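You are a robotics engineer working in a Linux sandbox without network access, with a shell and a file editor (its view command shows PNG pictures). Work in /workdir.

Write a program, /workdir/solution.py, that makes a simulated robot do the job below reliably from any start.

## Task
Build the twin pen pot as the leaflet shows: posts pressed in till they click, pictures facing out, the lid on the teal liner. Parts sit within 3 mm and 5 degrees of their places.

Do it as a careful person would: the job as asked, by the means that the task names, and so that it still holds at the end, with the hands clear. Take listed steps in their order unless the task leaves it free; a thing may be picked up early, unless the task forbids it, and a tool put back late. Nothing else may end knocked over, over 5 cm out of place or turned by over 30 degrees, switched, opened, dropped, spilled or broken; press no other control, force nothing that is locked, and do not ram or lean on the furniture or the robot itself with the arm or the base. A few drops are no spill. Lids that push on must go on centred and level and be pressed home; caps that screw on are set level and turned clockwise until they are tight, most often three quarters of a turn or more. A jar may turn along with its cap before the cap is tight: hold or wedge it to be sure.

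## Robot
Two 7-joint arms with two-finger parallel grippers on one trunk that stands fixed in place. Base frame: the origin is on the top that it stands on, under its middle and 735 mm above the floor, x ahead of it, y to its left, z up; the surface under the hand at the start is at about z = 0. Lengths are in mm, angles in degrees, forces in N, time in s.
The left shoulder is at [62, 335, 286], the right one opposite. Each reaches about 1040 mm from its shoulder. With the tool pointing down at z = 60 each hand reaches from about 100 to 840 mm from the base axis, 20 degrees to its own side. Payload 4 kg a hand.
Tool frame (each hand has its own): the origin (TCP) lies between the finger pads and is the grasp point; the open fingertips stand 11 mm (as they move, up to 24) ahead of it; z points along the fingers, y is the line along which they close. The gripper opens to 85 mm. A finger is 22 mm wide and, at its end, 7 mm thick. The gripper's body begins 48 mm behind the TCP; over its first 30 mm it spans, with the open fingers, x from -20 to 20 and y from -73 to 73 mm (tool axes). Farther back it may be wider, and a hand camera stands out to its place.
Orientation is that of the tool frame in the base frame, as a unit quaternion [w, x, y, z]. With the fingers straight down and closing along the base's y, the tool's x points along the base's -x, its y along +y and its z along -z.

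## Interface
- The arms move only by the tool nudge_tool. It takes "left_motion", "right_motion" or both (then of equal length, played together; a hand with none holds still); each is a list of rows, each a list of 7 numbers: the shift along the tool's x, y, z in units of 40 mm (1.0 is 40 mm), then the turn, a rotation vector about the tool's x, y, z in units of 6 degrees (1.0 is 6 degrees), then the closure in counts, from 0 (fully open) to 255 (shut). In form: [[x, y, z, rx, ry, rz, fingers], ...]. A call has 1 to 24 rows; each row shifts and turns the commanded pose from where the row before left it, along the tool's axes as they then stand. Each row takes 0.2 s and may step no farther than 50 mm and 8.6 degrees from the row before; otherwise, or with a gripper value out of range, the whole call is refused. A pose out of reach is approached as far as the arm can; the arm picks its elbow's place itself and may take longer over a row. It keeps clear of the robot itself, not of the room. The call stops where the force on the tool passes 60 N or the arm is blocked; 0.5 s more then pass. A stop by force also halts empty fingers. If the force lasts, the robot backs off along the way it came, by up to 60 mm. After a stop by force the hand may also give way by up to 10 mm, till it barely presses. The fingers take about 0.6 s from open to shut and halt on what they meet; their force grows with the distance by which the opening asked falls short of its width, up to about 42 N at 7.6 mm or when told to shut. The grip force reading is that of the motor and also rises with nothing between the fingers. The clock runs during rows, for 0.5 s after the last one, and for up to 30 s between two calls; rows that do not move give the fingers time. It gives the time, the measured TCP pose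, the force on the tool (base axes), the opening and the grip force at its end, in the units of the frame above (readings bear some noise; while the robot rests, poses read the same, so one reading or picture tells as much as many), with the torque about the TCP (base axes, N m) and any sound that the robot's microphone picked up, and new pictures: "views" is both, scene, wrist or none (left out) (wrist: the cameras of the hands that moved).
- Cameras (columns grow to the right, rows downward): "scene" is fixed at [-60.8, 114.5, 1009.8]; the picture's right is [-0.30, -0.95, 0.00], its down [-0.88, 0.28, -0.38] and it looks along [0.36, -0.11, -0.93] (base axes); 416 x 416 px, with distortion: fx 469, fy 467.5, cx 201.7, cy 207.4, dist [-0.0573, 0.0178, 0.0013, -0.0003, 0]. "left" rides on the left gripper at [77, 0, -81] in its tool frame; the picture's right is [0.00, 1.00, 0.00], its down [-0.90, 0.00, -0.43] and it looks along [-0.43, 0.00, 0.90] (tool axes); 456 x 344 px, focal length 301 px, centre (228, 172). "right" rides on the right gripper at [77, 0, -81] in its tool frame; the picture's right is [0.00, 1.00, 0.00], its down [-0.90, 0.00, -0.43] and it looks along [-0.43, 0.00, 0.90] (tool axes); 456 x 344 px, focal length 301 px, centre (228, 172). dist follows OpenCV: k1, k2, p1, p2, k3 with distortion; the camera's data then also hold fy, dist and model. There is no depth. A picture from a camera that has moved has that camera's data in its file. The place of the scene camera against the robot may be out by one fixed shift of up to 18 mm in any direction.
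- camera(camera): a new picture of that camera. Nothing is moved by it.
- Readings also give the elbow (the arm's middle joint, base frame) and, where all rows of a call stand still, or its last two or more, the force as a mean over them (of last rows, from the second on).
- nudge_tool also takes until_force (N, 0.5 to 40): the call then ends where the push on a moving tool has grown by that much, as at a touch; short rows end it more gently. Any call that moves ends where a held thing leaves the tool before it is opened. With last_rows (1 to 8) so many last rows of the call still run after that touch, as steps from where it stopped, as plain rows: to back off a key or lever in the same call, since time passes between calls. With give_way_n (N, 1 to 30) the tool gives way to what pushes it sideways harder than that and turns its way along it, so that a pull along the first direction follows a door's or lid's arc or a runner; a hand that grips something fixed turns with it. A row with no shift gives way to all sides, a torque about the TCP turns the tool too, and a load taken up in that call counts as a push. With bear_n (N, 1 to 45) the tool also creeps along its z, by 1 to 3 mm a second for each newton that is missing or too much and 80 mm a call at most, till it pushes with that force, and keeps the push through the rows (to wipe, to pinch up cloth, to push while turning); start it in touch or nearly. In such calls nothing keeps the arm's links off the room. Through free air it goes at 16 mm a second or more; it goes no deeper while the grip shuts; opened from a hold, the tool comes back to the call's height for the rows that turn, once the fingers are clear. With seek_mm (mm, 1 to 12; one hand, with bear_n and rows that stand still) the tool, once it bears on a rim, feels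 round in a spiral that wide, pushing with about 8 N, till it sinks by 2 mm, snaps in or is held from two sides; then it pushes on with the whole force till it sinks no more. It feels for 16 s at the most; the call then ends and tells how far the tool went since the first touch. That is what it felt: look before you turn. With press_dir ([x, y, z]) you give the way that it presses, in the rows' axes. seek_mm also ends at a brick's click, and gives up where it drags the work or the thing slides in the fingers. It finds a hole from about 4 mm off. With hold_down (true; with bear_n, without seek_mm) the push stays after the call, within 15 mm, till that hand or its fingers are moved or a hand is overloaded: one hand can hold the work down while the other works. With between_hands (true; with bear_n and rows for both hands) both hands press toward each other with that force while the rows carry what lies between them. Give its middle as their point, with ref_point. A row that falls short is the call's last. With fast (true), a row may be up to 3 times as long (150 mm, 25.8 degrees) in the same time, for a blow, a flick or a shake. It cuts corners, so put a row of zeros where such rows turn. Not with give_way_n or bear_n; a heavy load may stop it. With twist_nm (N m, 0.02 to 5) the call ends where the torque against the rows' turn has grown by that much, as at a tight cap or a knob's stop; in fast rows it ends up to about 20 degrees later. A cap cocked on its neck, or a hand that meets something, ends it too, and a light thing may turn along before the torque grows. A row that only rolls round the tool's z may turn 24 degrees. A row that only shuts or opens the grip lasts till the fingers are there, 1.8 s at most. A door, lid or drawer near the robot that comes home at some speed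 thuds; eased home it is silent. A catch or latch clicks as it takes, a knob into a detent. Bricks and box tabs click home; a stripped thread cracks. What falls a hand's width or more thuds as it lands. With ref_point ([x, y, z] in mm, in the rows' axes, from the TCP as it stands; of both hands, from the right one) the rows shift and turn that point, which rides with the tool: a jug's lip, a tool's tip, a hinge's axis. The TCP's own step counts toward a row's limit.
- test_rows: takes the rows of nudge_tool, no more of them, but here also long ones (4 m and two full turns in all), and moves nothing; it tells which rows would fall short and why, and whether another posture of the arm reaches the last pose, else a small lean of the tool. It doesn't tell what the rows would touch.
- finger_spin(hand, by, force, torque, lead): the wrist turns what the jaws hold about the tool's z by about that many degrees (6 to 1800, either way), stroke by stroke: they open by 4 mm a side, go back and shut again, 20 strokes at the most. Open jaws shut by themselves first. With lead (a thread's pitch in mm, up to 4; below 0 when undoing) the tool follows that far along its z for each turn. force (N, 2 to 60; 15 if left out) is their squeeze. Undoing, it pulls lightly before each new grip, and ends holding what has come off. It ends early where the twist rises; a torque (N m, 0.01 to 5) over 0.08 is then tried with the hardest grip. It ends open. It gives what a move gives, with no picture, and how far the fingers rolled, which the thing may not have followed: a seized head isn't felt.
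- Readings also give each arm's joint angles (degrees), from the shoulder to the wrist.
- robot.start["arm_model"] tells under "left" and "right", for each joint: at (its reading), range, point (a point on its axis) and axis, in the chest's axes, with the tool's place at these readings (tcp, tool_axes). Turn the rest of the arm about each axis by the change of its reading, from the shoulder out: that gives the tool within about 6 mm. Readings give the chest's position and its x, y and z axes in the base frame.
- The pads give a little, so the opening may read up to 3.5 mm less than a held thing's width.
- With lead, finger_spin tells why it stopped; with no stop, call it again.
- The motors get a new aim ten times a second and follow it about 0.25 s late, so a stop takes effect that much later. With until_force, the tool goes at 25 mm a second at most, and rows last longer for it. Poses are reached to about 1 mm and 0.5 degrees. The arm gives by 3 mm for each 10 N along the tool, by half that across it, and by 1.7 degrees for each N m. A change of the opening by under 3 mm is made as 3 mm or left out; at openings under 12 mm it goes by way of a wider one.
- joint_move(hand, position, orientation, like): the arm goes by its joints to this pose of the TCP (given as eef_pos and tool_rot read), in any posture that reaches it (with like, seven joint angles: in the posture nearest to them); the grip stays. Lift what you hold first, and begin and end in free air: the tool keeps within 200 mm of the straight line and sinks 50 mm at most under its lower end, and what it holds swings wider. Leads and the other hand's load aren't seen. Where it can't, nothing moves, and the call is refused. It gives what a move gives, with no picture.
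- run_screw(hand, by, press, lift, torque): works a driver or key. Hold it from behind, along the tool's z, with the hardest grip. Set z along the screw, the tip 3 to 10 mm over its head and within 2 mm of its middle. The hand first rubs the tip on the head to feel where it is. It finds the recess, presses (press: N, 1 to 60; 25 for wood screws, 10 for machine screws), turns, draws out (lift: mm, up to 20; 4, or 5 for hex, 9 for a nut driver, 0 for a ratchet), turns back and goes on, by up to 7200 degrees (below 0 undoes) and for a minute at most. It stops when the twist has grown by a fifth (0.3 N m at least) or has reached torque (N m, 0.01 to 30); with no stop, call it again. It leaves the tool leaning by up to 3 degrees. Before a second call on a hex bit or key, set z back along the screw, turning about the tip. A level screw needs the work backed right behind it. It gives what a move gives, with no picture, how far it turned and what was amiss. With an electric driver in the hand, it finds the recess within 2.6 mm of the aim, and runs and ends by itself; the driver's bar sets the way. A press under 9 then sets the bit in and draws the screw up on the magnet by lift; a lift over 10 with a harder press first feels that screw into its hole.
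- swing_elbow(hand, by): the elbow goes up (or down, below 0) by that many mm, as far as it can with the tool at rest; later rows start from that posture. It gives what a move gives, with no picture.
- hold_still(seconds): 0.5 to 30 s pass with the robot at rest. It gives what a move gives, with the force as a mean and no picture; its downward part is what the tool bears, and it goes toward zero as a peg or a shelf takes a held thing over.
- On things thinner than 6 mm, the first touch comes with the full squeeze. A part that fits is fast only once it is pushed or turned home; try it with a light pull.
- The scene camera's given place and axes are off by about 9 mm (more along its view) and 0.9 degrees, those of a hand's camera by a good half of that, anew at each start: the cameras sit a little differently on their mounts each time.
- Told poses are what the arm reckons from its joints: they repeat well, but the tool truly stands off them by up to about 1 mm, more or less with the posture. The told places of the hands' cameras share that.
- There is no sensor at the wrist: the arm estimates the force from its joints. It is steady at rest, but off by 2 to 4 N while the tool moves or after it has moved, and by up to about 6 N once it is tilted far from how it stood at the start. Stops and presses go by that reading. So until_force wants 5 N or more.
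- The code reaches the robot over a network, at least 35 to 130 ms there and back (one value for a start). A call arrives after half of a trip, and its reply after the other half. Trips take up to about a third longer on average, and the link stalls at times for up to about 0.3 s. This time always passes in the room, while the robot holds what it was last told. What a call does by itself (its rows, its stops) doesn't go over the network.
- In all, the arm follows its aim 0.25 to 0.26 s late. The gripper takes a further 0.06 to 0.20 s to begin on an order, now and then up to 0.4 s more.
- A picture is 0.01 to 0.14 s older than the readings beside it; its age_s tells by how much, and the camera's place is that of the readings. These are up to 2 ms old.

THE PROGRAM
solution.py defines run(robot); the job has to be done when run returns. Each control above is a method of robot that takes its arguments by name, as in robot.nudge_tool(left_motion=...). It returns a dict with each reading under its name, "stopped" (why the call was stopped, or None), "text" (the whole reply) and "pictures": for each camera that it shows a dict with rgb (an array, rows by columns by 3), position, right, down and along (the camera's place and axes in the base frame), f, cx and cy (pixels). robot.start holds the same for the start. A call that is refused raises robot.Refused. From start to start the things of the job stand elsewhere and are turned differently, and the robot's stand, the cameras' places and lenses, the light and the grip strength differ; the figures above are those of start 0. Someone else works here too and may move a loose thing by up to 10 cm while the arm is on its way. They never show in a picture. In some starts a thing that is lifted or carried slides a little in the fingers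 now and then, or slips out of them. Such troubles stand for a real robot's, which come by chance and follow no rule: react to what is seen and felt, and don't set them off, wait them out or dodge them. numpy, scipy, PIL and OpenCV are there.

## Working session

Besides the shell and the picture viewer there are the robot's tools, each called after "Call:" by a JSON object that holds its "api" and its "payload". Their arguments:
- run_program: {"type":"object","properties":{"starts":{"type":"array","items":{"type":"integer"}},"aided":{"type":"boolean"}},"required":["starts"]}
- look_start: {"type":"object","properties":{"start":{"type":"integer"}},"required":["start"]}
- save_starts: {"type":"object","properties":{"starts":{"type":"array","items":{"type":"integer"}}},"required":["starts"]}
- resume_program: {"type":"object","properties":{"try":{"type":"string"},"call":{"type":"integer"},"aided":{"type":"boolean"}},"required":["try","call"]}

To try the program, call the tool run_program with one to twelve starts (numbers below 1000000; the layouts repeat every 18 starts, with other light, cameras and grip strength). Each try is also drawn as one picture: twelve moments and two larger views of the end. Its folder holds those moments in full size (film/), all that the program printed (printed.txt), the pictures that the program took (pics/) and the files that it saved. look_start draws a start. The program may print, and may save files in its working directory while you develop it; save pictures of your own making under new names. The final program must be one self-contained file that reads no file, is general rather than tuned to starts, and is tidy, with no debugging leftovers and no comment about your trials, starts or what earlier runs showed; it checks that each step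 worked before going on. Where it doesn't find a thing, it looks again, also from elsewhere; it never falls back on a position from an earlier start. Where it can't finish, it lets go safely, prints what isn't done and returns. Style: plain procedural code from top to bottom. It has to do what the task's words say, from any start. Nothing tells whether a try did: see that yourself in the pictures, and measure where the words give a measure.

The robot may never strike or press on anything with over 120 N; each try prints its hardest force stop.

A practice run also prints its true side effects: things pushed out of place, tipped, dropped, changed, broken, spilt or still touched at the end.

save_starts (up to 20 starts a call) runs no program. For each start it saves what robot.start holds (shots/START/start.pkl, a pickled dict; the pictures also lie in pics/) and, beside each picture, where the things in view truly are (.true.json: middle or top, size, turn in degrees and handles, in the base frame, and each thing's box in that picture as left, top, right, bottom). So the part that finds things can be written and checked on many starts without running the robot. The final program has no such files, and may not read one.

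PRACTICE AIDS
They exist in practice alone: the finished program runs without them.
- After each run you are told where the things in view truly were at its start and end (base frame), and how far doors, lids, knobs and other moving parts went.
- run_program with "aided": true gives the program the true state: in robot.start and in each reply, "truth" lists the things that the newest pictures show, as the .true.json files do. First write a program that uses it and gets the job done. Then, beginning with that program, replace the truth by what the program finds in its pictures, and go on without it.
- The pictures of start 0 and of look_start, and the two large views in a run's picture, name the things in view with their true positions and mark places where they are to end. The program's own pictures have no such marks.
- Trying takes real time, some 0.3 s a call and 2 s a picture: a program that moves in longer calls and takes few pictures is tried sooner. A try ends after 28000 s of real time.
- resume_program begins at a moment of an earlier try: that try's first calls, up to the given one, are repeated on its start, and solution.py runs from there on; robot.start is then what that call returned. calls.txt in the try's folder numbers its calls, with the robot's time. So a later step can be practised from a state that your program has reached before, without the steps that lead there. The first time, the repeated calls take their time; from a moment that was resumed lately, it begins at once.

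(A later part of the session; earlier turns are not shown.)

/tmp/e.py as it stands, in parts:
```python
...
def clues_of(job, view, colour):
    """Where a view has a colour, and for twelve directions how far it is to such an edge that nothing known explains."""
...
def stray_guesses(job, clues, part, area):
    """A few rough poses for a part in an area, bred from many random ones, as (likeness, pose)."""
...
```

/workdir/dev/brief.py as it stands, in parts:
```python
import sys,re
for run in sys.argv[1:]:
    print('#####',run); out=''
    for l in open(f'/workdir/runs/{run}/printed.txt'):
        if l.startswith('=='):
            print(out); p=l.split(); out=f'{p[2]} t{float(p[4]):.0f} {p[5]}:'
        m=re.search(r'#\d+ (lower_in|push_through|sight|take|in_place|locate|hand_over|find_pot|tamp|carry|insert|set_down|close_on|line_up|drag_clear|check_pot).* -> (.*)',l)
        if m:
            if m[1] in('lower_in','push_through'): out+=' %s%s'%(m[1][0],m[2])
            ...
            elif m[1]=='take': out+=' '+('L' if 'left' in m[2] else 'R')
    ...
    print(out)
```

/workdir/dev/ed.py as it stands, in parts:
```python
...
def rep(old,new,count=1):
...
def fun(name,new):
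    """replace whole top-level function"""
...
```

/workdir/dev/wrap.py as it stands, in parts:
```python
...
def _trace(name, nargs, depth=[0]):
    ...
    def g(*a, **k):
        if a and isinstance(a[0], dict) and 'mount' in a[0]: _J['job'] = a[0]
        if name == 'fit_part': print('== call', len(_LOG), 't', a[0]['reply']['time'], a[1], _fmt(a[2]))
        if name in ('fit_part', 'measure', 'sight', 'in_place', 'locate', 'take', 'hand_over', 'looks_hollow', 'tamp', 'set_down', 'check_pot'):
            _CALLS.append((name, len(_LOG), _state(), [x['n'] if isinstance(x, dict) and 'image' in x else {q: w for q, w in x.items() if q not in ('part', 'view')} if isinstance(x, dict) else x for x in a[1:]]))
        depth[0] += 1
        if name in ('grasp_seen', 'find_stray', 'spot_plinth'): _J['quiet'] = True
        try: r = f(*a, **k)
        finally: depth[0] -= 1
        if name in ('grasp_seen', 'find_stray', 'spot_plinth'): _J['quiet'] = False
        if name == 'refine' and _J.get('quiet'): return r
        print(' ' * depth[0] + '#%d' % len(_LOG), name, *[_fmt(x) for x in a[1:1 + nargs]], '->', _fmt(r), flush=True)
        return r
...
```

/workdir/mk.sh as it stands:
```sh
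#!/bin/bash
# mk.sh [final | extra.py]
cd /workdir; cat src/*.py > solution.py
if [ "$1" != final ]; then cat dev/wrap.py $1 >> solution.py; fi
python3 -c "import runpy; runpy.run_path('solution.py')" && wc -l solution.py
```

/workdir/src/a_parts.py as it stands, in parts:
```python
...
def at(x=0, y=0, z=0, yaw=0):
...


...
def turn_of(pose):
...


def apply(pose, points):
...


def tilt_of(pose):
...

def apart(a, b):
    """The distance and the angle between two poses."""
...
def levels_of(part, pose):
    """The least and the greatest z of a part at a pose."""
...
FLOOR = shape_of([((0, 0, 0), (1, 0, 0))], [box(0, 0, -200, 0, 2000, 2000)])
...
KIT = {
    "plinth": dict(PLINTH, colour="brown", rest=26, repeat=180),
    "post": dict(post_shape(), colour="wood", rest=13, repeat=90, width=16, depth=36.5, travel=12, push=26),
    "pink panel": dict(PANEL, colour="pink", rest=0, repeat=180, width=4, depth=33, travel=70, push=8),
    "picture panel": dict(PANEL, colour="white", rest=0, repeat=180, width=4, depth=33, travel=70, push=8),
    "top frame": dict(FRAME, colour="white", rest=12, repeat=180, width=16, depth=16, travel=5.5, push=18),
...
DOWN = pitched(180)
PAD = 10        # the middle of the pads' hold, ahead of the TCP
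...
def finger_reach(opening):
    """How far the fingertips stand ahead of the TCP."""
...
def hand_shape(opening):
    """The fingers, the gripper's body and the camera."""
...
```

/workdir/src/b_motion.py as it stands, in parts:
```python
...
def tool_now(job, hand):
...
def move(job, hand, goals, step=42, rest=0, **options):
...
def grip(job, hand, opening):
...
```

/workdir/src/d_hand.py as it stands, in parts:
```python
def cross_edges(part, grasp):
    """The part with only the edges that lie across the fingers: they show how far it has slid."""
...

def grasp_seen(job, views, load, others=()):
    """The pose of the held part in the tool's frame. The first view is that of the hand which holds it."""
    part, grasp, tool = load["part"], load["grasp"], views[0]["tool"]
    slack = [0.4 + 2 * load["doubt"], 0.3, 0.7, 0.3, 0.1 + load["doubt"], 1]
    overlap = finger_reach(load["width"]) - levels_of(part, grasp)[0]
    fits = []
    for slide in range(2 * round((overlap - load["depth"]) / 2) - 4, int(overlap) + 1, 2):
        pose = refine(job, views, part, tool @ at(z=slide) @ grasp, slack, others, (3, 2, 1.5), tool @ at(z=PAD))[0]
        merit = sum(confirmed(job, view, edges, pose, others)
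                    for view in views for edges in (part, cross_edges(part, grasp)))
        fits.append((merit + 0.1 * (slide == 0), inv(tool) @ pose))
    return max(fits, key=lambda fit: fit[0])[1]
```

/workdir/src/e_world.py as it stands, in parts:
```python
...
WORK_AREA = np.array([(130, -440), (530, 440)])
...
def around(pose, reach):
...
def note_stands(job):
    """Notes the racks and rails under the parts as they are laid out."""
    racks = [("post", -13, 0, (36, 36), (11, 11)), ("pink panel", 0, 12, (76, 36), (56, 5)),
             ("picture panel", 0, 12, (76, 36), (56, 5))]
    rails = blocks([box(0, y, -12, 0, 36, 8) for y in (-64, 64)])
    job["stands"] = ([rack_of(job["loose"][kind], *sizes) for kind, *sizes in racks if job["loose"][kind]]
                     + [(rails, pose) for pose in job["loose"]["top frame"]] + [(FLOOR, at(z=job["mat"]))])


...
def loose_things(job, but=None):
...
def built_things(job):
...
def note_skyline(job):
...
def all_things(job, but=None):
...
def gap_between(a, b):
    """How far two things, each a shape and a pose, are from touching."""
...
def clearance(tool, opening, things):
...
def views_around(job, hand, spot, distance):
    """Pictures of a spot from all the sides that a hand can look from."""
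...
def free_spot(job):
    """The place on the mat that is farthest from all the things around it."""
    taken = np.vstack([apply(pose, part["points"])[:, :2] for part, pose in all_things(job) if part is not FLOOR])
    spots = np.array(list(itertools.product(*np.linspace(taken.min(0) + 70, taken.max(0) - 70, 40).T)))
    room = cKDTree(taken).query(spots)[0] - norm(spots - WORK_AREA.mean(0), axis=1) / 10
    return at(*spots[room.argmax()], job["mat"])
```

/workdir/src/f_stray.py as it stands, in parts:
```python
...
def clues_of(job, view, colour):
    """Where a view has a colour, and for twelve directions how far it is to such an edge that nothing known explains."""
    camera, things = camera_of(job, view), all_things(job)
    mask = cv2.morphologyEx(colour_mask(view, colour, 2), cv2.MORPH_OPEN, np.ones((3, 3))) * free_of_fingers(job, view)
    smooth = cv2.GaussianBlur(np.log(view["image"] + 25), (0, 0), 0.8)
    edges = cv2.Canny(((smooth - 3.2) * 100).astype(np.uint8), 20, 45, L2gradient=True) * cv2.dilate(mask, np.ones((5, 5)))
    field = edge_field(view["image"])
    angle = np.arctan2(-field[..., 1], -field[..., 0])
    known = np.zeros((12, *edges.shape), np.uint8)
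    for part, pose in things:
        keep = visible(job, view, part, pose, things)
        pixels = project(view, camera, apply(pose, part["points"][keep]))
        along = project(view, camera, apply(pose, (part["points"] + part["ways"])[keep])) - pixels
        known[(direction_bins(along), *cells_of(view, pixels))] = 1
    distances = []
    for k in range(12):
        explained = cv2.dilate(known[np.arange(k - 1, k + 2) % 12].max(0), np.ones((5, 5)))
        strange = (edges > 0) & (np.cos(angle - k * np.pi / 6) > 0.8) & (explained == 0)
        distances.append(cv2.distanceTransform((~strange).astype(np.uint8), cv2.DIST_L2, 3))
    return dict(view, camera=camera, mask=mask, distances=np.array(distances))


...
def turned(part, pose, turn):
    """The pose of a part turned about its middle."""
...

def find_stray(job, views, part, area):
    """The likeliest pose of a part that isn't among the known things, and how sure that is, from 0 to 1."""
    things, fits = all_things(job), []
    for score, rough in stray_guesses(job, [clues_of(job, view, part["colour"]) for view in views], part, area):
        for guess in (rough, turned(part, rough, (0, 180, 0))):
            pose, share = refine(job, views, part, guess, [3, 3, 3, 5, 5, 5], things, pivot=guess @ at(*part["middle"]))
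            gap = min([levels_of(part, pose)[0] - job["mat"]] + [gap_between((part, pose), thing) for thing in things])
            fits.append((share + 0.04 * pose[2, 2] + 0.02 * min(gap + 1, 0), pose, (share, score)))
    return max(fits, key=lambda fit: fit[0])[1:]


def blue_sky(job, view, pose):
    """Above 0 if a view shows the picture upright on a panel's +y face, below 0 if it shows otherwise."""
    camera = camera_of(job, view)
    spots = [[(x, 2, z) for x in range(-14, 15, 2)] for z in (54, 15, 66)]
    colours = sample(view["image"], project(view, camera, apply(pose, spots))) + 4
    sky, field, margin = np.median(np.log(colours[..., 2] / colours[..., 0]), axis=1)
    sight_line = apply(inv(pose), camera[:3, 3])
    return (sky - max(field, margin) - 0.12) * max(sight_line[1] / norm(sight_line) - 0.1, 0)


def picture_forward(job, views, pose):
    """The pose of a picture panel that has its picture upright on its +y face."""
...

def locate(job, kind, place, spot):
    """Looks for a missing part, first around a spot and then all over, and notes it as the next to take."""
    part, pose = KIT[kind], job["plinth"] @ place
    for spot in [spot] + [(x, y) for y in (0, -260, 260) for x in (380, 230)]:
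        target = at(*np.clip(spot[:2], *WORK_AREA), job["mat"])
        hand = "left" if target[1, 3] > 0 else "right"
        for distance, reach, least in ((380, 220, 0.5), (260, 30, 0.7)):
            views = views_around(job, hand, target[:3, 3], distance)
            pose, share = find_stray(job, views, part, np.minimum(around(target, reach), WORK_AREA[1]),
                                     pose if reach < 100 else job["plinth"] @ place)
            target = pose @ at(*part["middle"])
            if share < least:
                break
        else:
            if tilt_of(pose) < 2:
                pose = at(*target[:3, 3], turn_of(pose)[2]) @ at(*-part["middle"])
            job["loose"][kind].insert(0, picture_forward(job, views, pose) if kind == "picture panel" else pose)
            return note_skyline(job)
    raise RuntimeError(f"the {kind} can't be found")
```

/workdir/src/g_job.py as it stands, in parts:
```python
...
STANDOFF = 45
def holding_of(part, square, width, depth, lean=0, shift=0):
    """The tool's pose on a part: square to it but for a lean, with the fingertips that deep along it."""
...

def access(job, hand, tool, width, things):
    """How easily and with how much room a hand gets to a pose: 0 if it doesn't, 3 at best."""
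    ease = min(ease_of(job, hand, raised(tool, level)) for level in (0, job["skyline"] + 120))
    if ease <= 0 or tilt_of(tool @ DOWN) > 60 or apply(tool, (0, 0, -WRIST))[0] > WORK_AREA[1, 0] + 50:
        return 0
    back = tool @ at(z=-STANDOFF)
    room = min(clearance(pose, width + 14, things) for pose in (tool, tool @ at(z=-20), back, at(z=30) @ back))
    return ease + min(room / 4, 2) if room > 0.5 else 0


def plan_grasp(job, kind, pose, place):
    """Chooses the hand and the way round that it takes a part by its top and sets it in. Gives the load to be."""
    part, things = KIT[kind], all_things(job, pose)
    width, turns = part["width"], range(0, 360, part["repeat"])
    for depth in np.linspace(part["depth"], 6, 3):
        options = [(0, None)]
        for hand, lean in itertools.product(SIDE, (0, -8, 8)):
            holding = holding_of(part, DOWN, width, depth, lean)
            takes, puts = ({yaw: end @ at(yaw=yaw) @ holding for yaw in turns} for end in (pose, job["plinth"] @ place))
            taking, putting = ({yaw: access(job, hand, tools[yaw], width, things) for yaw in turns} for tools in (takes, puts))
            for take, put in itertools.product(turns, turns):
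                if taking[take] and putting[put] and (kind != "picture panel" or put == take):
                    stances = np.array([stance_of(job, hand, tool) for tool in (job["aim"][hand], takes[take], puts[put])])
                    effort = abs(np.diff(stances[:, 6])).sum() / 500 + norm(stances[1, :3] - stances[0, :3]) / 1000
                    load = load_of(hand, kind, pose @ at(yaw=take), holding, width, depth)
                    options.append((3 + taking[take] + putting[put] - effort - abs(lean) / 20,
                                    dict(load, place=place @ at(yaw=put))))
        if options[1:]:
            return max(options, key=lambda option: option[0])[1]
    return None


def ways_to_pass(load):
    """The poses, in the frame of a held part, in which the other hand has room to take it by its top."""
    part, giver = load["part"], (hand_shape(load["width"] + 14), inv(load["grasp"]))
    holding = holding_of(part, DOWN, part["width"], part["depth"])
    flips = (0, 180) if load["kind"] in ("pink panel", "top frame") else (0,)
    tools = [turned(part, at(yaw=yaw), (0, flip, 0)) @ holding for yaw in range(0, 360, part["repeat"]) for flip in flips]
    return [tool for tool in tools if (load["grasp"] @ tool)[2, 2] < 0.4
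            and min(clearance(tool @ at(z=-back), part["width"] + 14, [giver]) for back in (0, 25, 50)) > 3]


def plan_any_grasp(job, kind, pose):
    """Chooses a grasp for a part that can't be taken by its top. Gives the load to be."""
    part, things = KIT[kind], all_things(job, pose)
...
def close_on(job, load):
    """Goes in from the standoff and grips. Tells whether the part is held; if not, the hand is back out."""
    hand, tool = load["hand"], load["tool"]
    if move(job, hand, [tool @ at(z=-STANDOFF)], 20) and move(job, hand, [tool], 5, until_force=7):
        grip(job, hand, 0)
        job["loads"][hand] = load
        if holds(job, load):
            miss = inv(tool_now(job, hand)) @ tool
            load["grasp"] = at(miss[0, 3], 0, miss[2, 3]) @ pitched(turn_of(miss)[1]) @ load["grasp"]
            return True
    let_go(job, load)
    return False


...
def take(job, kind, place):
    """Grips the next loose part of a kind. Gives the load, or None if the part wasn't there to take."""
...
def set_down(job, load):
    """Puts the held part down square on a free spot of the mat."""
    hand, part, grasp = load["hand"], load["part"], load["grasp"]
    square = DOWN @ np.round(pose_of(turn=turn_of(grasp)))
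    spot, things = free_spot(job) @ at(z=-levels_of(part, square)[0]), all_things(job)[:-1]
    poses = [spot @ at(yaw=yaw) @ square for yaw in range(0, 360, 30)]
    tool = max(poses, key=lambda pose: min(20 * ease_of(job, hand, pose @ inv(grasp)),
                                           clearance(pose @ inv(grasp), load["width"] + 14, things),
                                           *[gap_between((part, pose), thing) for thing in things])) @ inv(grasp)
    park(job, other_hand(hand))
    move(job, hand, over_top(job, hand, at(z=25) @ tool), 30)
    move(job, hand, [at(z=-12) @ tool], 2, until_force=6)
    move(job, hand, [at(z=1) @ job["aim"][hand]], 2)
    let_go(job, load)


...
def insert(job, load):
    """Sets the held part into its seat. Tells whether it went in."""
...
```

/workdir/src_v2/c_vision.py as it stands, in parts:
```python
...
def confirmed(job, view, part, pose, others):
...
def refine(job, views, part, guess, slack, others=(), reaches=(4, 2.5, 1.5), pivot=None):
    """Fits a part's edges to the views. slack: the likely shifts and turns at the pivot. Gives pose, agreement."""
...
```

```bash
cd /workdir && cat > /tmp/e1.py <<'EOF'
exec(open('/workdir/dev/ed.py').read())
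fun('find_stray', '''
def find_stray(job, views, part, area):
    """The likeliest pose of a part that isn't among the known things, and how sure that is, from 0 to 1."""
    things, fits = all_things(job), [(0, at(), 0)]
    known = np.array([apply(pose, thing["middle"]) for thing, pose in loose_things(job) + built_things(job)])
    for score, rough in stray_guesses(job, [clues_of(job, view, part["colour"]) for view in views], part, area):
        for guess in (rough, turned(part, rough, (0, 180, 0))):
            pose, share = refine(job, views, part, guess, [3, 3, 3, 5, 5, 5], things, pivot=guess @ at(*part["middle"]))
            gap = min([levels_of(part, pose)[0] - job["mat"]] + [gap_between((part, pose), thing) for thing in things])
            if norm(known - apply(pose, part["middle"]), axis=1).min() > 6:
                sure = min(share, 2 * score)
                fits.append((sure + 0.04 * pose[2, 2] + 0.02 * min(gap + 1, 0), pose, sure))
    return max(fits, key=lambda fit: fit[0])[1:]


def find_seated(job, views, part, place):
    """The pose at which a part is best seen in its seat, at any depth, and how sure that is."""
    things, edges = all_things(job), cross_edges(part, at())
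    fits = [refine(job, views, edges, job["plinth"] @ place @ at(z=z), [0.4, 0.4, 2, 0.4, 0.4, 0.4], things, (3, 1.5))
            for z in np.arange(0, part["travel"], 3)]
    return max(fits, key=lambda fit: fit[1])
''')
fun('locate', '''
def locate(job, kind, place, spot):
    """Looks for a missing part, first around a spot and then all over, and notes it as the next to take."""
    part = KIT[kind]
    for spot in [spot] + [(x, y) for y in (0, -260, 260) for x in (380, 230)]:
        target = at(*np.clip(spot[:2], *WORK_AREA), job["mat"])
        hand = "left" if target[1, 3] > 0 else "right"
        for distance, reach, least in ((380, 220, 0.5), (260, 30, 0.78)):
            views = views_around(job, hand, target[:3, 3], distance)
            pose, sure = find_seated(job, views, part, place)
            if sure < 0.8:
                pose, sure = find_stray(job, views, part, np.minimum(around(target, reach), WORK_AREA[1]))
            target = pose @ at(*part["middle"])
            if sure < least:
                break
        else:
            if tilt_of(pose) < 2:
                pose = at(*target[:3, 3], turn_of(pose)[2]) @ at(*-part["middle"])
            job["loose"][kind].insert(0, picture_forward(job, views, pose) if kind == "picture panel" else pose)
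            return note_skyline(job)
    raise RuntimeError(f"the {kind} can't be found")
''')
# floor only for grasp planning
rep('''                     + [(rails, pose) for pose in job["loose"]["top frame"]] + [(FLOOR, at(z=job["mat"]))])''',
    '''                     + [(rails, pose) for pose in job["loose"]["top frame"]])''')
rep(''' for part, pose in all_things(job) if part is not FLOOR])''', ''' for part, pose in all_things(job)])''')
rep('all_things(job)[:-1]', 'all_things(job)')
rep('''    part, things = KIT[kind], all_things(job, pose)
''', '''    part, things = KIT[kind], obstacles(job, kind, pose)
''', 2)
rep('''def access(job, hand, tool, width, things):''', '''def obstacles(job, kind, pose):
    """All that is around a loose part, with the surface under it, which the fingertips may graze."""
    return all_things(job, pose) + [(FLOOR, at(z=min(job["mat"], levels_of(KIT[kind], pose)[0]) - 1.5))]


def access(job, hand, tool, width, things):''')
fun('ways_to_pass', '''
def ways_to_pass(load):
    """The poses, in the frame of a held part, in which the other hand has room to take it by its top."""
    part = load["part"]
    giver = [(hand_shape(load["width"] + play), inv(load["grasp"])) for play in (0, 14)]
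    holding = holding_of(part, DOWN, part["width"], part["depth"])
    flips = (0, 180) if load["kind"] in ("pink panel", "top frame") else (0,)
    tools = [turned(part, at(yaw=yaw), (0, flip, 0)) @ holding for yaw in range(0, 360, part["repeat"]) for flip in flips]
    return [tool for tool in tools if (load["grasp"] @ tool)[2, 2] < 0.4
            and all(clearance(tool @ at(z=-back), part["width"] + play, giver) > 3
                    for back, play in ((0, 0), (0, 14), (25, 14), (50, 14)))]
''')
rep('''    if move(job, hand, [tool @ at(z=-STANDOFF)], 20) and move(job, hand, [tool], 5, until_force=7):
        grip(job, hand, 0)''', '''    if move(job, hand, [tool @ at(z=-STANDOFF)], 20):
        move(job, hand, [tool], 5, until_force=7)
    if apart(tool_now(job, hand), tool)[0] < 4:
        grip(job, hand, 0)''')
rep('''    move(job, hand, [at(z=1) @ job["aim"][hand]], 2)
''', '')
fun('grasp_seen', '''
def grasp_seen(job, views, load, others=()):
    """The pose of the held part in the tool's frame. The first view is that of the hand which holds it."""
    part, grasp, tool = load["part"], load["grasp"], views[0]["tool"]
    slack = [0.4 + 2 * load["doubt"], 0.3, 0.7, 0.3, 0.1 + load["doubt"], 1]
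    overlap = finger_reach(load["width"]) - levels_of(part, grasp)[0]
    slides = range(2 * round((overlap - load["depth"]) / 2) - 4, int(overlap) + 1, 2)
    fits = []
    for shift, slide in itertools.product((-2, 0, 2) if load["doubt"] else (0,), slides):
        guess = tool @ at(shift, 0, slide) @ grasp
        pose = refine(job, views, part, guess, slack, others, (3, 2, 1.5), tool @ at(z=PAD))[0]
        merit = sum(confirmed(job, view, edges, pose, others)
                    for view in views for edges in (part, cross_edges(part, grasp)))
        fits.append((merit + 0.1 * (slide == 0) + 0.05 * (shift == 0), inv(tool) @ pose))
    return max(fits, key=lambda fit: fit[0])[1]
''')
EOF
python3 /tmp/e1.py && ./mk.sh
```

```text
1435 solution.py
```

Call:
{"api": "run_program", "payload": {"starts": [4,8,11,7,1,12,13,14], "aided": true}}

```text
start 4: the program ran to its end; ended at 446 s after 140 calls; force stops 0; side effects: none; picture: runs/015_start4/film.png
truly, at the start (base frame, mm): pen pot plinth middle [310.0, 98.0, 22.0], turned -90.0 degrees; picture panel middle [445.0, -170.0, 44.0], turned -90.0 degrees; picture panel middle [385.0, -170.0, 44.0], turned -90.0 degrees; picture panel middle [325.0, -170.0, 44.0], turned -90.0 degrees; picture panel middle [265.0, -170.0, 44.0], turned -90.0 degrees; pink panel middle [445.0, -262.0, 44.0], turned -90.0 degrees; pink panel middle [385.0, -262.0, 44.0], turned -90.0 degrees; pink panel middle [325.0, -262.0, 44.0], turned -90.0 degrees; white top frame middle [435.0, 255.0, 24.0], turned -90.0 degrees; red liner middle [435.0, 124.0, 53.0], turned -90.0 degrees; teal liner middle [435.0, 44.0, 53.0], turned -90.0 degrees; liner lid middle [255.0, -262.0, 21.0], turned -90.0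 degrees; grooved post middle [280.0, 232.0, 54.0], turned -90.0 degrees; grooved post middle [280.0, 280.0, 54.0], turned -90.0 degrees; grooved post middle [280.0, 328.0, 54.0], turned -90.0 degrees; grooved post middle [335.0, 232.0, 54.0], turned -90.0 degrees
truly, at the end (base frame, mm): pen pot plinth middle [301.0, 515.0, 21.0], turned -96.0 degrees; picture panel middle [445.0, -170.0, 44.0], turned -90.0 degrees; picture panel middle [385.0, -170.0, 44.0], turned -90.0 degrees; picture panel middle [325.0, -170.0, 44.0], turned -90.0 degrees; picture panel middle [265.0, -170.0, 44.0], turned -90.0 degrees; pink panel middle [445.0, -262.0, 44.0], turned -90.0 degrees; pink panel middle [385.0, -262.0, 44.0], turned -90.0 degrees; pink panel middle [325.0, -262.0, 44.0], turned -90.0 degrees; white top frame middle [435.0, 255.0, 24.0], turned -90.0 degrees; red liner middle [435.0, 124.0, 53.0], turned -90.0 degrees; liner lid middle [255.0, -262.0, 21.0], turned -90.0 degrees; grooved post middle [268.0, 514.0, 65.0], turned -96.0 degrees; grooved post middle [262.0, 450.0, 59.0], turned -96.0 degrees; grooved post middle [332.0, 507.0, 65.0], turned -97.0 degrees; grooved post middle [335.0, 232.0, 54.0], turned -90.0 degrees; grooved post middle [388.0, -49.0, 53.0], turned -90.0 degrees
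                                                                                                                                                                                                                                                                                                                                                                                                                                                                                                                                                                                                                                                                                                                                                                                                                                                                                                                                                                                                                                                                                                                                                                                                                                                                                                                                                                                                                                                                                                                                                                                                                                                                                                                                                                                                                                                                                                                                                                                                                                                                                                                                                                                                                                                                                                                                                                                                                                                                            
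END built 4 real 669 s cpu 78 {'left': '[1.86 -1.47 2.07|-0.1 0.0 0.1]', 'right': '[-3.38 -1.85 -6.79|-0.3 0.8 -0.3]'}

start 8: the program ran to its end; ended at 810 s after 316 calls; force stops 0; side effects: none; picture: runs/015_start8/film.png
truly, at the start (base frame, mm): pen pot plinth middle [310.0, 98.0, 22.0], turned -90.0 degrees; picture panel middle [445.0, -170.0, 44.0], turned -90.0 degrees; picture panel middle [385.0, -170.0, 44.0], turned -90.0 degrees; picture panel middle [325.0, -170.0, 44.0], turned -90.0 degrees; pink panel middle [445.0, -262.0, 44.0], turned -90.0 degrees; pink panel middle [385.0, -262.0, 44.0], turned -90.0 degrees; pink panel middle [325.0, -262.0, 44.0], turned -90.0 degrees; white top frame middle [435.0, 255.0, 24.0], turned -90.0 degrees; red liner middle [435.0, 124.0, 53.0], turned -90.0 degrees; teal liner middle [435.0, 44.0, 53.0], turned -90.0 degrees; grooved post middle [280.0, 232.0, 54.0], turned -90.0 degrees; grooved post middle [280.0, 280.0, 54.0], turned -90.0 degrees; grooved post middle [280.0, 328.0, 54.0], turned -90.0 degrees; grooved post middle [335.0, 232.0, 54.0], turned -90.0 degrees; grooved post middle [335.0, 280.0, 54.0], turned -90.0 degrees; grooved post middle [335.0, 328.0, 54.0], turned -90.0 degrees
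truly, at the end (base frame, mm): pen pot plinth middle [312.0, 97.0, 22.0], turned -90.0 degrees; picture panel middle [279.0, 130.0, 70.0], turned -90.0 degrees; pink panel middle [311.0, 161.0, 70.0], turned 0.0 degrees; pink panel middle [311.0, 33.0, 70.0], turned 0.0 degrees; white top frame middle [311.0, 98.0, 108.0], turned -90.0 degrees; red liner middle [312.0, 129.0, 79.0], turned -90.0 degrees; teal liner middle [312.0, 65.0, 79.0], turned -90.0 degrees; liner lid middle [311.0, 66.0, 128.0], turned -90.0 degrees; grooved post middle [280.0, 97.0, 67.0], turned -90.0 degrees; grooved post middle [280.0, 161.0, 67.0], turned -89.0 degrees; grooved post middle [280.0, 33.0, 67.0], turned -90.0 degrees; grooved post middle [344.0, 161.0, 67.0], turned -90.0 degrees; grooved post middle [344.0, 33.0, 67.0], turned -89.0 degrees; grooved post middle [344.0, 97.0, 67.0], turned -90.0 degrees; orange t-shirt middle [261.0, 587.0, 38.0], its own corners (two of the hem, then the upper outer ends) [[188.0, 587.0, 1.0], [260.0, 601.0, 1.0], [314.0, 494.0, 1.0], [212.0, 672.0, 1.0]], the middle of its top edge [340.0, 578.0, 7.0], 19% lying open
                                                                                                                                                                                                                                                                                                                                                                                                                                                                                                                                                                                                                                                                                                                                                                                                                                                                                                                                                                                                                                                                                                                                                                                                                                                                                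                                                                                                                                                                                                                                                                                                                                                                                                                                                                                                                                                                                                                                                                                                                                                                                                                                                                                                                                                                                                                                                                                                                                                                                           
END built 17 real 1154 s cpu 92 {'left': '[4.74 -4.14 6.83|-0.4 0.0 -0.5]', 'right': '[-2.68 2.39 7.36|-0.5 0.4 -0.0]'}

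start 11: the program ran to its end; ended at 1765 s after 620 calls; force stops 0; side effects: none; picture: runs/015_start11/film.png
truly, at the start (base frame, mm): pen pot plinth middle [310.0, 98.0, 22.0], turned -90.0 degrees; picture panel middle [445.0, -170.0, 44.0], turned -90.0 degrees; picture panel middle [385.0, -170.0, 44.0], turned -90.0 degrees; picture panel middle [325.0, -170.0, 44.0], turned -90.0 degrees; pink panel middle [445.0, -262.0, 44.0], turned -90.0 degrees; pink panel middle [385.0, -262.0, 44.0], turned -90.0 degrees; pink panel middle [325.0, -262.0, 44.0], turned -90.0 degrees; white top frame middle [435.0, 255.0, 24.0], turned -90.0 degrees; red liner middle [435.0, 124.0, 53.0], turned -90.0 degrees; teal liner middle [435.0, 44.0, 53.0], turned -90.0 degrees; liner lid middle [255.0, -262.0, 21.0], turned -90.0 degrees; grooved post middle [280.0, 232.0, 54.0], turned -90.0 degrees; grooved post middle [280.0, 280.0, 54.0], turned -90.0 degrees; grooved post middle [280.0, 328.0, 54.0], turned -90.0 degrees; grooved post middle [335.0, 232.0, 54.0], turned -90.0 degrees; grooved post middle [335.0, 280.0, 54.0], turned -90.0 degrees
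truly, at the end (base frame, mm): pen pot plinth middle [314.0, 100.0, 22.0], turned -90.0 degrees; picture panel middle [281.0, 132.0, 70.0], turned -89.0 degrees; picture panel middle [282.0, 68.0, 70.0], turned -89.0 degrees; pink panel middle [313.0, 163.0, 70.0], turned 0.0 degrees; white top frame middle [315.0, 95.0, 114.0], turned -91.0 degrees; red liner middle [315.0, 126.0, 83.0], turned -2.0 degrees; teal liner middle [315.0, 62.0, 79.0], turned -91.0 degrees; liner lid middle [315.0, 62.0, 129.0], turned -91.0 degrees; grooved post middle [281.0, 163.0, 67.0], turned -90.0 degrees; grooved post middle [282.0, 99.0, 67.0], turned -89.0 degrees; grooved post middle [282.0, 35.0, 67.0], turned -180.0 degrees; grooved post middle [345.0, 164.0, 67.0], turned -89.0 degrees; orange t-shirt middle [261.0, 587.0, 38.0], its own corners (two of the hem, then the upper outer ends) [[188.0, 587.0, 1.0], [260.0, 601.0, 1.0], [314.0, 494.0, 1.0], [212.0, 672.0, 1.0]], the middle of its top edge [340.0, 578.0, 7.0], 19% lying open
                                                                                                                                                                                                                                                                                                                                                                                                                                                                                                                                                                                                                                                                                                                                                                                                                                                                                                                                                                                                                                                                                                                                                                                                                                                                                                                                                                                                        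                                                                                                                                                                                                                                                                                                                                                                                                                                                                                                                                                                                                                                                                                                                                                                                                                                                                                                                                                                                                                                                                    
END built 16 real 2042 s cpu 225 {'left': '[4.06 -1.14 2.87|-0.3 -0.1 0.1]', 'right': '[1.32 0.65 5.25|-0.0 0.1 0.3]'}

start 7: the program ran to its end; ended at 1058 s after 401 calls; force stops 0; side effects: none; picture: runs/015_start7/film.png
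truly, at the start (base frame, mm): pen pot plinth middle [310.0, 98.0, 22.0], turned -90.0 degrees; picture panel middle [445.0, -170.0, 44.0], turned -90.0 degrees; picture panel middle [385.0, -170.0, 44.0], turned -90.0 degrees; picture panel middle [325.0, -170.0, 44.0], turned -90.0 degrees; picture panel middle [265.0, -170.0, 44.0], turned -90.0 degrees; pink panel middle [445.0, -262.0, 44.0], turned -90.0 degrees; pink panel middle [385.0, -262.0, 44.0], turned -90.0 degrees; pink panel middle [325.0, -262.0, 44.0], turned -90.0 degrees; white top frame middle [435.0, 255.0, 24.0], turned -90.0 degrees; red liner middle [435.0, 124.0, 53.0], turned -90.0 degrees; teal liner middle [435.0, 44.0, 53.0], turned -90.0 degrees; liner lid middle [255.0, -262.0, 21.0], turned -90.0 degrees; grooved post middle [280.0, 232.0, 54.0], turned -90.0 degrees; grooved post middle [280.0, 280.0, 54.0], turned -90.0 degrees; grooved post middle [335.0, 232.0, 54.0], turned -90.0 degrees; grooved post middle [335.0, 280.0, 54.0], turned -90.0 degrees
truly, at the end (base frame, mm): pen pot plinth middle [310.0, 96.0, 22.0], turned -90.0 degrees; picture panel middle [279.0, 128.0, 70.0], turned -90.0 degrees; picture panel middle [278.0, 64.0, 70.0], turned -91.0 degrees; pink panel middle [310.0, 31.0, 70.0], turned 180.0 degrees; white top frame middle [310.0, 96.0, 108.0], turned -90.0 degrees; red liner middle [311.0, 127.0, 79.0], turned -91.0 degrees; teal liner middle [310.0, 63.0, 79.0], turned -91.0 degrees; liner lid middle [310.0, 63.0, 128.0], turned -91.0 degrees; grooved post middle [342.0, 95.0, 67.0], turned -90.0 degrees; grooved post middle [278.0, 96.0, 67.0], turned 90.0 degrees; grooved post middle [342.0, 31.0, 67.0], turned -90.0 degrees; grooved post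 middle [279.0, 160.0, 67.0], turned -90.0 degrees; grooved post middle [278.0, 32.0, 67.0], turned -90.0 degrees; orange t-shirt middle [261.0, 587.0, 38.0], its own corners (two of the hem, then the upper outer ends) [[187.0, 587.0, 1.0], [260.0, 601.0, 1.0], [314.0, 494.0, 1.0], [211.0, 672.0, 1.0]], the middle of its top edge [340.0, 578.0, 7.0], 19% lying open
                                                                                                                                                                                                                                                                                                                                                                                                                                                                                                                                                                                                                                                                                                                                                                                                                                                                                                                                                                                                                                                                                                                                                                                                                                                                                                                                                                                                                                                                                                                                                                                                                                                                                                                                                                                                                                                                                                                                                                                                                                                                                                                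                                                                                                                                                                                                                                                                                                                                                      
END built 17 real 1385 s cpu 139 {'left': '[0.50 -4.42 -11.12|-0.4 -0.2 -0.2]', 'right': '[-0.26 5.32 -4.25|-0.3 0.6 -1.1]'}

start 1: the program ran to its end; ended at 1025 s after 370 calls; force stops 0; side effects: none; picture: runs/015_start1/film.png
truly, at the start (base frame, mm): pen pot plinth middle [310.0, 98.0, 22.0], turned -90.0 degrees; picture panel middle [445.0, -170.0, 44.0], turned -90.0 degrees; picture panel middle [385.0, -170.0, 44.0], turned -90.0 degrees; picture panel middle [325.0, -170.0, 44.0], turned -90.0 degrees; picture panel middle [265.0, -170.0, 44.0], turned -90.0 degrees; pink panel middle [445.0, -262.0, 44.0], turned -90.0 degrees; pink panel middle [385.0, -262.0, 44.0], turned -90.0 degrees; pink panel middle [325.0, -262.0, 44.0], turned -90.0 degrees; white top frame middle [435.0, 255.0, 24.0], turned -90.0 degrees; red liner middle [435.0, 124.0, 53.0], turned -90.0 degrees; teal liner middle [435.0, 44.0, 53.0], turned -90.0 degrees; liner lid middle [255.0, -262.0, 21.0], turned -90.0 degrees; grooved post middle [280.0, 232.0, 54.0], turned -90.0 degrees; grooved post middle [280.0, 280.0, 54.0], turned -90.0 degrees; grooved post middle [280.0, 328.0, 54.0], turned -90.0 degrees; grooved post middle [335.0, 232.0, 54.0], turned -90.0 degrees
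truly, at the end (base frame, mm): pen pot plinth middle [436.0, -56.0, 22.0], turned 24.0 degrees; picture panel middle [419.0, -98.0, 70.0], turned 25.0 degrees; pink panel middle [377.0, -82.0, 70.0], turned -66.0 degrees; white top frame middle [432.0, -47.0, 114.0], turned 5.0 degrees; red liner middle [399.0, -55.0, 147.0], turned 5.0 degrees; teal liner middle [464.0, -43.0, 85.0], turned 5.0 degrees; liner lid middle [255.0, -262.0, 21.0], turned -90.0 degrees; grooved post middle [481.0, 0.0, 67.0], turned 25.0 degrees; grooved post middle [390.0, -111.0, 67.0], turned 25.0 degrees; grooved post middle [364.0, -53.0, 67.0], turned 25.0 degrees; orange t-shirt middle [261.0, 587.0, 38.0], its own corners (two of the hem, then the upper outer ends) [[188.0, 587.0, 1.0], [260.0, 601.0, 1.0], [314.0, 494.0, 1.0], [212.0, 672.0, 1.0]], the middle of its top edge [340.0, 578.0, 7.0], 19% lying open
                                                                                                                                                                                                                                                                                                                                                                                                                                                                                                                                                                                                                                                                                                                                                                                                                                                                                                                                                                                                                                                                                                                                                                                                                                                                                                                                                                                                                                                                                                                                            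                                                                                                                                                                                                                                                                                                                                                                                                                                                                                                                                                                                                                                                                                                                                                                                                                                                                                                                             
END built 15 real 1306 s cpu 146 {'left': '[-5.47 -5.14 7.87|0.3 -0.0 0.0]', 'right': '[4.66 -1.82 9.04|-0.2 -0.1 -0.1]'}

start 12: the program ran to its end; ended at 960 s after 361 calls; force stops 1, the hardest at 72 N; side effects: none; picture: runs/015_start12/film.png
truly, at the start (base frame, mm): pen pot plinth middle [310.0, 98.0, 22.0], turned -90.0 degrees; picture panel middle [445.0, -170.0, 44.0], turned -90.0 degrees; picture panel middle [385.0, -170.0, 44.0], turned -90.0 degrees; picture panel middle [325.0, -170.0, 44.0], turned -90.0 degrees; picture panel middle [265.0, -170.0, 44.0], turned -90.0 degrees; pink panel middle [445.0, -262.0, 44.0], turned -90.0 degrees; pink panel middle [385.0, -262.0, 44.0], turned -90.0 degrees; pink panel middle [325.0, -262.0, 44.0], turned -90.0 degrees; white top frame middle [435.0, 255.0, 24.0], turned -90.0 degrees;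 red liner middle [435.0, 124.0, 53.0], turned -90.0 degrees; teal liner middle [435.0, 44.0, 53.0], turned -90.0 degrees; liner lid middle [255.0, -262.0, 21.0], turned -90.0 degrees; grooved post middle [280.0, 232.0, 54.0], turned -90.0 degrees; grooved post middle [280.0, 280.0, 54.0], turned -90.0 degrees; grooved post middle [280.0, 328.0, 54.0], turned -90.0 degrees; grooved post middle [335.0, 232.0, 54.0], turned -90.0 degrees
truly, at the end (base frame, mm): pen pot plinth middle [402.0, -56.0, 22.0], turned 24.0 degrees; picture panel middle [360.0, -39.0, 70.0], turned -156.0 degrees; picture panel middle [418.0, -13.0, 70.0], turned -156.0 degrees; white top frame middle [400.0, -48.0, 114.0], turned 12.0 degrees; teal liner middle [432.0, -41.0, 84.0], turned 12.0 degrees; liner lid middle [255.0, -262.0, 21.0], turned -90.0 degrees; grooved post middle [389.0, -26.0, 67.0], turned 24.0 degrees; grooved post middle [447.0, 0.0, 67.0], turned 25.0 degrees; orange t-shirt middle [261.0, 587.0, 38.0], its own corners (two of the hem, then the upper outer ends) [[188.0, 587.0, 1.0], [260.0, 601.0, 1.0], [314.0, 494.0, 1.0], [212.0, 672.0, 1.0]], the middle of its top edge [340.0, 578.0, 7.0], 19% lying open
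                                                                                                                                                                                                                                                                                                                                                                                                                                                                                                                                                                                                                                                                                                                                                                                                                                                                                                                                                                                                                                                                                                                                                                                                                                                                                                                                                                                                                                                                                                                                                                                                                                                                                                                                                                                                                                                                                                                                                                                                                                                                                                                                                                                                                                                                                                                                                                                                                                                                            
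END built 15 real 1292 s cpu 118 {'left': '[3.03 -0.10 1.59|0.1 0.6 -0.5]', 'right': '[3.35 -6.24 9.83|0.1 -0.7 0.2]'}

start 13: the program ran to its end; ended at 834 s after 322 calls; force stops 0; side effects: none; picture: runs/015_start13/film.png
truly, at the start (base frame, mm): pen pot plinth middle [310.0, 98.0, 22.0], turned -90.0 degrees; picture panel middle [445.0, -170.0, 44.0], turned -90.0 degrees; picture panel middle [385.0, -170.0, 44.0], turned -90.0 degrees; picture panel middle [325.0, -170.0, 44.0], turned -90.0 degrees; picture panel middle [265.0, -170.0, 44.0], turned -90.0 degrees; pink panel middle [445.0, -262.0, 44.0], turned -90.0 degrees; pink panel middle [385.0, -262.0, 44.0], turned -90.0 degrees; pink panel middle [325.0, -262.0, 44.0], turned -90.0 degrees; white top frame middle [435.0, 255.0, 24.0], turned -90.0 degrees; red liner middle [435.0, 124.0, 53.0], turned -90.0 degrees; teal liner middle [435.0, 44.0, 53.0], turned -90.0 degrees; liner lid middle [255.0, -262.0, 21.0], turned -90.0 degrees; grooved post middle [280.0, 232.0, 54.0], turned -90.0 degrees; grooved post middle [280.0, 280.0, 54.0], turned -90.0 degrees; grooved post middle [280.0, 328.0, 54.0], turned -90.0 degrees; grooved post middle [335.0, 232.0, 54.0], turned -90.0 degrees
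truly, at the end (base frame, mm): pen pot plinth middle [310.0, 96.0, 22.0], turned -91.0 degrees; picture panel middle [279.0, 128.0, 70.0], turned -91.0 degrees; picture panel middle [342.0, 128.0, 70.0], turned 90.0 degrees; picture panel middle [278.0, 64.0, 70.0], turned -91.0 degrees; picture panel middle [342.0, 64.0, 70.0], turned 89.0 degrees; white top frame middle [310.0, 96.0, 108.0], turned -91.0 degrees; red liner middle [311.0, 128.0, 79.0], turned -91.0 degrees; teal liner middle [310.0, 63.0, 79.0], turned -91.0 degrees; liner lid middle [310.0, 64.0, 128.0], turned -91.0 degrees; grooved post middle [342.0, 95.0, 67.0], turned -91.0 degrees; grooved post middle [277.0, 32.0, 67.0], turned -90.0 degrees; grooved post middle [278.0, 96.0, 67.0], turned -91.0 degrees; grooved post middle [279.0, 160.0, 67.0], turned -90.0 degrees; grooved post middle [343.0, 159.0, 67.0], turned -90.0 degrees; grooved post middle [341.0, 31.0, 67.0], turned -91.0 degrees; orange t-shirt middle [261.0, 587.0, 38.0], its own corners (two of the hem, then the upper outer ends) [[188.0, 587.0, 1.0], [260.0, 601.0, 1.0], [314.0, 494.0, 1.0], [212.0, 672.0, 1.0]], the middle of its top edge [340.0, 578.0, 7.0], 19% lying open
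                                                                                                                                                                                                                                                                                                                                                                                                                                                                                                                                                                                                                                                                                                                                                                                                                                                                                                                                                                                                                                                                                                                                                                                                                                                                                                                                                                                                                                                                                                                                                                                                                                                                                                                                                                                                                                                                                                                                                                                                                                                                                                                                                                                                                                                                                                                                                                                                                                                                         
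END built 17 real 1145 s cpu 90 {'left': '[-2.92 0.91 6.80|0.2 -0.7 0.1]', 'right': '[-0.03 -7.22 -6.65|-0.1 -0.4 -0.5]'}

start 14: the program ran to its end; ended at 1006 s after 379 calls; force stops 0; side effects: none; picture: runs/015_start14/film.png
truly, at the start (base frame, mm): pen pot plinth middle [310.0, 98.0, 22.0], turned -90.0 degrees; picture panel middle [445.0, -170.0, 44.0], turned -90.0 degrees; picture panel middle [385.0, -170.0, 44.0], turned -90.0 degrees; picture panel middle [325.0, -170.0, 44.0], turned -90.0 degrees; picture panel middle [265.0, -170.0, 44.0], turned -90.0 degrees; pink panel middle [445.0, -262.0, 44.0], turned -90.0 degrees; pink panel middle [385.0, -262.0, 44.0], turned -90.0 degrees; pink panel middle [325.0, -262.0, 44.0], turned -90.0 degrees; white top frame middle [435.0, 255.0, 24.0], turned -90.0 degrees; red liner middle [435.0, 124.0, 53.0], turned -90.0 degrees; teal liner middle [435.0, 44.0, 53.0], turned -90.0 degrees; liner lid middle [255.0, -262.0, 21.0], turned -90.0 degrees; grooved post middle [280.0, 232.0, 54.0], turned -90.0 degrees; grooved post middle [280.0, 280.0, 54.0], turned -90.0 degrees; grooved post middle [280.0, 328.0, 54.0], turned -90.0 degrees; grooved post middle [335.0, 232.0, 54.0], turned -90.0 degrees
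truly, at the end (base frame, mm): pen pot plinth middle [310.0, 97.0, 22.0], turned -90.0 degrees; picture panel middle [278.0, 130.0, 70.0], turned -90.0 degrees; picture panel middle [278.0, 66.0, 70.0], turned -90.0 degrees; picture panel middle [342.0, 129.0, 70.0], turned 90.0 degrees; picture panel middle [342.0, 65.0, 70.0], turned 90.0 degrees; white top frame middle [310.0, 97.0, 108.0], turned -90.0 degrees; red liner middle [311.0, 129.0, 79.0], turned -90.0 degrees; teal liner middle [311.0, 65.0, 79.0], turned -90.0 degrees; liner lid middle [311.0, 65.0, 128.0], turned -90.0 degrees; grooved post middle [278.0, 33.0, 67.0], turned -90.0 degrees; grooved post middle [278.0, 97.0, 67.0], turned -90.0 degrees; grooved post middle [342.0, 33.0, 67.0], turned -90.0 degrees; grooved post middle [278.0, 161.0, 67.0], turned -89.0 degrees; grooved post middle [342.0, 97.0, 67.0], turned -89.0 degrees; grooved post middle [342.0, 161.0, 67.0], turned -90.0 degrees; orange t-shirt middle [261.0, 587.0, 38.0], its own corners (two of the hem, then the upper outer ends) [[188.0, 587.0, 1.0], [260.0, 601.0, 1.0], [314.0, 494.0, 1.0], [212.0, 672.0, 1.0]], the middle of its top edge [340.0, 578.0, 7.0], 19% lying open
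                                                                                                                                                                                                                                                                                                                                                                                                                                                                                                                                                                                                                                                                                                                                                                                                                                                                                                                                                                                                                                                                                                                                                                                                                                                                                                                                                                                                                                                                                                                                                                                                                                                                                                                                                                                                                                                                                                                                                                                                                                                                                                                                                                                                                                                                                                                                                                                                                                                                         
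END built 17 real 1352 s cpu 121 {'left': '[0.52 -1.36 -4.50|-0.3 -0.0 -0.2]', 'right': '[-3.47 1.52 6.08|0.0 -0.1 0.4]'}
```

```bash
cd /workdir && python3 dev/brief.py 015_start4 015_start1 015_start12 015_start11 015_start7 015_start14 015_start8 015_start13 | cut -c1-330
```

```text
##### 015_start4

17 t91 post: L l0.84 <snap>
33 t148 post: R l-0.31 <snap>
49 t191 post: L l11.28 l1.32 <snap>
72 t252 post: L l11.24 l1.10 <snap>
92 t304 post: L <thud> <LEFT#100> line_up:NO insert:NO LOCATE L <thud> | Not done: the pot can't be found. Still to set in: post, post, pink panel, pink panel, pink panel, picture panel, picture panel, picture panel, picture panel, top frame, teal liner, red liner, lid SET_DOWN
##### 015_start1

17 t97 post: R l10.27 l1.63 <snap>
42 t185 post: L l0.59 <snap>
58 t225 post: L l0.81 <snap>
73 t259 post: L l0.64 <snap>
89 t296 post: L l0.13 <snap>
105 t335 post: L l9.76 p0.36 <snap>
122 t372 pink: R l0.18
143 t422 pink: R l0.46
160 t459 pink: R l1.38
177 t495 picture: R l0.97
195 t534 picture: R l1.23
215 t576 picture: L l-0.36
237 t630 picture: R l0.33
257 t677 top: L l0.31
272 t713 teal: L l73.35 p0.55
291 t754 red: L l74.89 line_up:NO insert:NO SET_DOWN | Not done: the red liner can't be found. Still to set in: red liner, lid
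##### 015_start12

17 t98 post: L l0.83 <snap>
31 t148 post: L l0.39 <snap>
47 t188 post: L l9.75 p0.45 <snap>
63 t225 post: L l0.57 <snap>
79 t265 post: L l10.70 l0.55 <snap>
99 t316 post: L l0.55 <snap>
118 t365 pink: R l0.68
139 t416 pink: R l1.43
158 t458 pink: R l0.49
175 t496 picture: R l0.74
195 t540 picture: R l0.95
213 t579 picture: R l0.51
233 t624 picture: L l0.73
257 t684 top: L l-0.22
272 t720 teal: L l72.49 p-0.21
290 t758 red: L l76.14 l74.79 line_up:NO insert:NO SET_DOWN LOCATE R | Not done: the pot can't be found. Still to set in: red liner, lid <STOP#353> SET_DOWN
##### 015_start11

17 t98 post: R l0.50 <snap>
34 t164 post: L l-2.74 <snap> TAMP
56 t218 post: R l10.40 l0.84 <snap>
79 t279 post: L l0.31 <snap>
95 t320 post: L l0.90 <snap>
111 t358 post: L l0.74 <snap>
127 t395 pink: R line_up:NO insert:NO SET_DOWN LOCATE R l0.55
176 t522 pink: R l1.63 TAMP
204 t588 pink: R l-0.01
223 t632 picture: R l0.48
243 t674 picture: R l0.41
263 t717 picture: L l0.98
287 t776 picture: R l0.16
307 t824 top: L l0.28
323 t863 teal: L l72.33 p-0.77 <LEFT#346> TAMP
347 t914 red: L l74.35 line_up:NO insert:NO SET_DOWN LOCATE R line_up:NO insert:NO SET_DOWN LOCATE sight:NO take:NO LOCATE L line_up:NO insert:NO SET_DOWN LOCATE R line_up:NO insert:NO SET_DOWN LOCATE sight:NO take:NO LOCATE L l72.84 p-0.86
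505 t1397 lid: L FIND_POT carry:NO SET_DOWN LOCATE tamp:NO LOCATE L l0.26 tamp:NO | Not done: the lid can't be found. Still to set in: lid
##### 015_start7

17 t98 post: L l0.39 <snap>
32 t155 post: L l0.92 <snap>
48 t195 post: L l0.53 <snap>
64 t233 post: L <thud> <LEFT#70> carry:NO LOCATE L <thud> <LEFT#86> carry:NO LOCATE L hand_over:NO SET_DOWN LOCATE R HAND_OVER l1.90 <snap>
149 t476 post: L l9.97 p0.67 <snap>
168 t524 post: L l0.43 <snap>
184 t561 pink: R l0.90
205 t610 pink: R l0.65
222 t649 pink: R l0.49
243 t695 picture: R l0.63
265 t743 picture: R l0.75
283 t780 picture: L l72.50 l0.74
315 t861 picture: R l0.65
335 t908 top: L l-0.24
350 t944 teal: L l72.66 p-0.14
368 t983 red: L l72.78 p0.18
386 t1022 lid: L l-1.20
##### 015_start14

17 t99 post: L l0.84 <snap>
31 t150 post: L l11.47 l1.27 <snap>
56 t218 post: L l3.30 p0.70 <snap>
73 t258 post: L l0.60 <snap>
91 t306 post: L l0.86 <snap>
107 t345 post: L l-0.01 <snap>
122 t381 pink: R l1.31
143 t431 pink: R l1.07
162 t474 pink: R l1.74 TAMP
186 t528 picture: R l0.46
206 t574 picture: R l0.51
226 t618 picture: R l0.41
248 t668 picture: L <thud> <LEFT#257> carry:NO LOCATE L HAND_OVER l0.52
304 t829 top: L l0.05
319 t865 teal: L l72.70 p-0.50 <LEFT#343> TAMP
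344 t923 red: L l73.35 p0.95
364 t970 lid: L l0.24
##### 015_start8

17 t98 post: L l0.58 <snap>
31 t148 post: L l1.08 <snap>
47 t188 post: L l0.43 <snap>
62 t224 post: L l0.57 <snap>
78 t263 post: L l0.28 <snap>
94 t300 post: L l1.10 <snap>
109 t335 pink: R l0.59
127 t378 pink: R l0.55
144 t416 pink: R l0.30
161 t454 picture: R l0.15
179 t493 picture: R l-0.22
201 t539 picture: R l0.15
223 t589 picture: L l0.02
247 t648 top: L l0.01
264 t690 teal: L l72.76 p0.06
283 t735 red: L l73.27 p0.47
301 t775 lid: L l-0.88
##### 015_start13

17 t99 post: L l0.36 <snap>
32 t158 post: R l0.95 <snap>
48 t199 post: R l0.80 <snap>
64 t238 post: L l9.87 p0.47 <snap>
82 t282 post: L l0.89 <snap>
98 t321 post: L l0.21 <snap>
113 t355 pink: R l0.65
134 t406 pink: R l1.46
151 t445 pink: R l0.99
168 t483 picture: R l1.38
186 t522 picture: R l1.39
204 t561 picture: R l0.72
224 t606 picture: L l0.66
250 t672 top: L l-0.34
265 t708 teal: L l72.94 p-0.06
283 t747 red: L l73.85 p0.15
302 t790 lid: L l-0.30 TAMP
```

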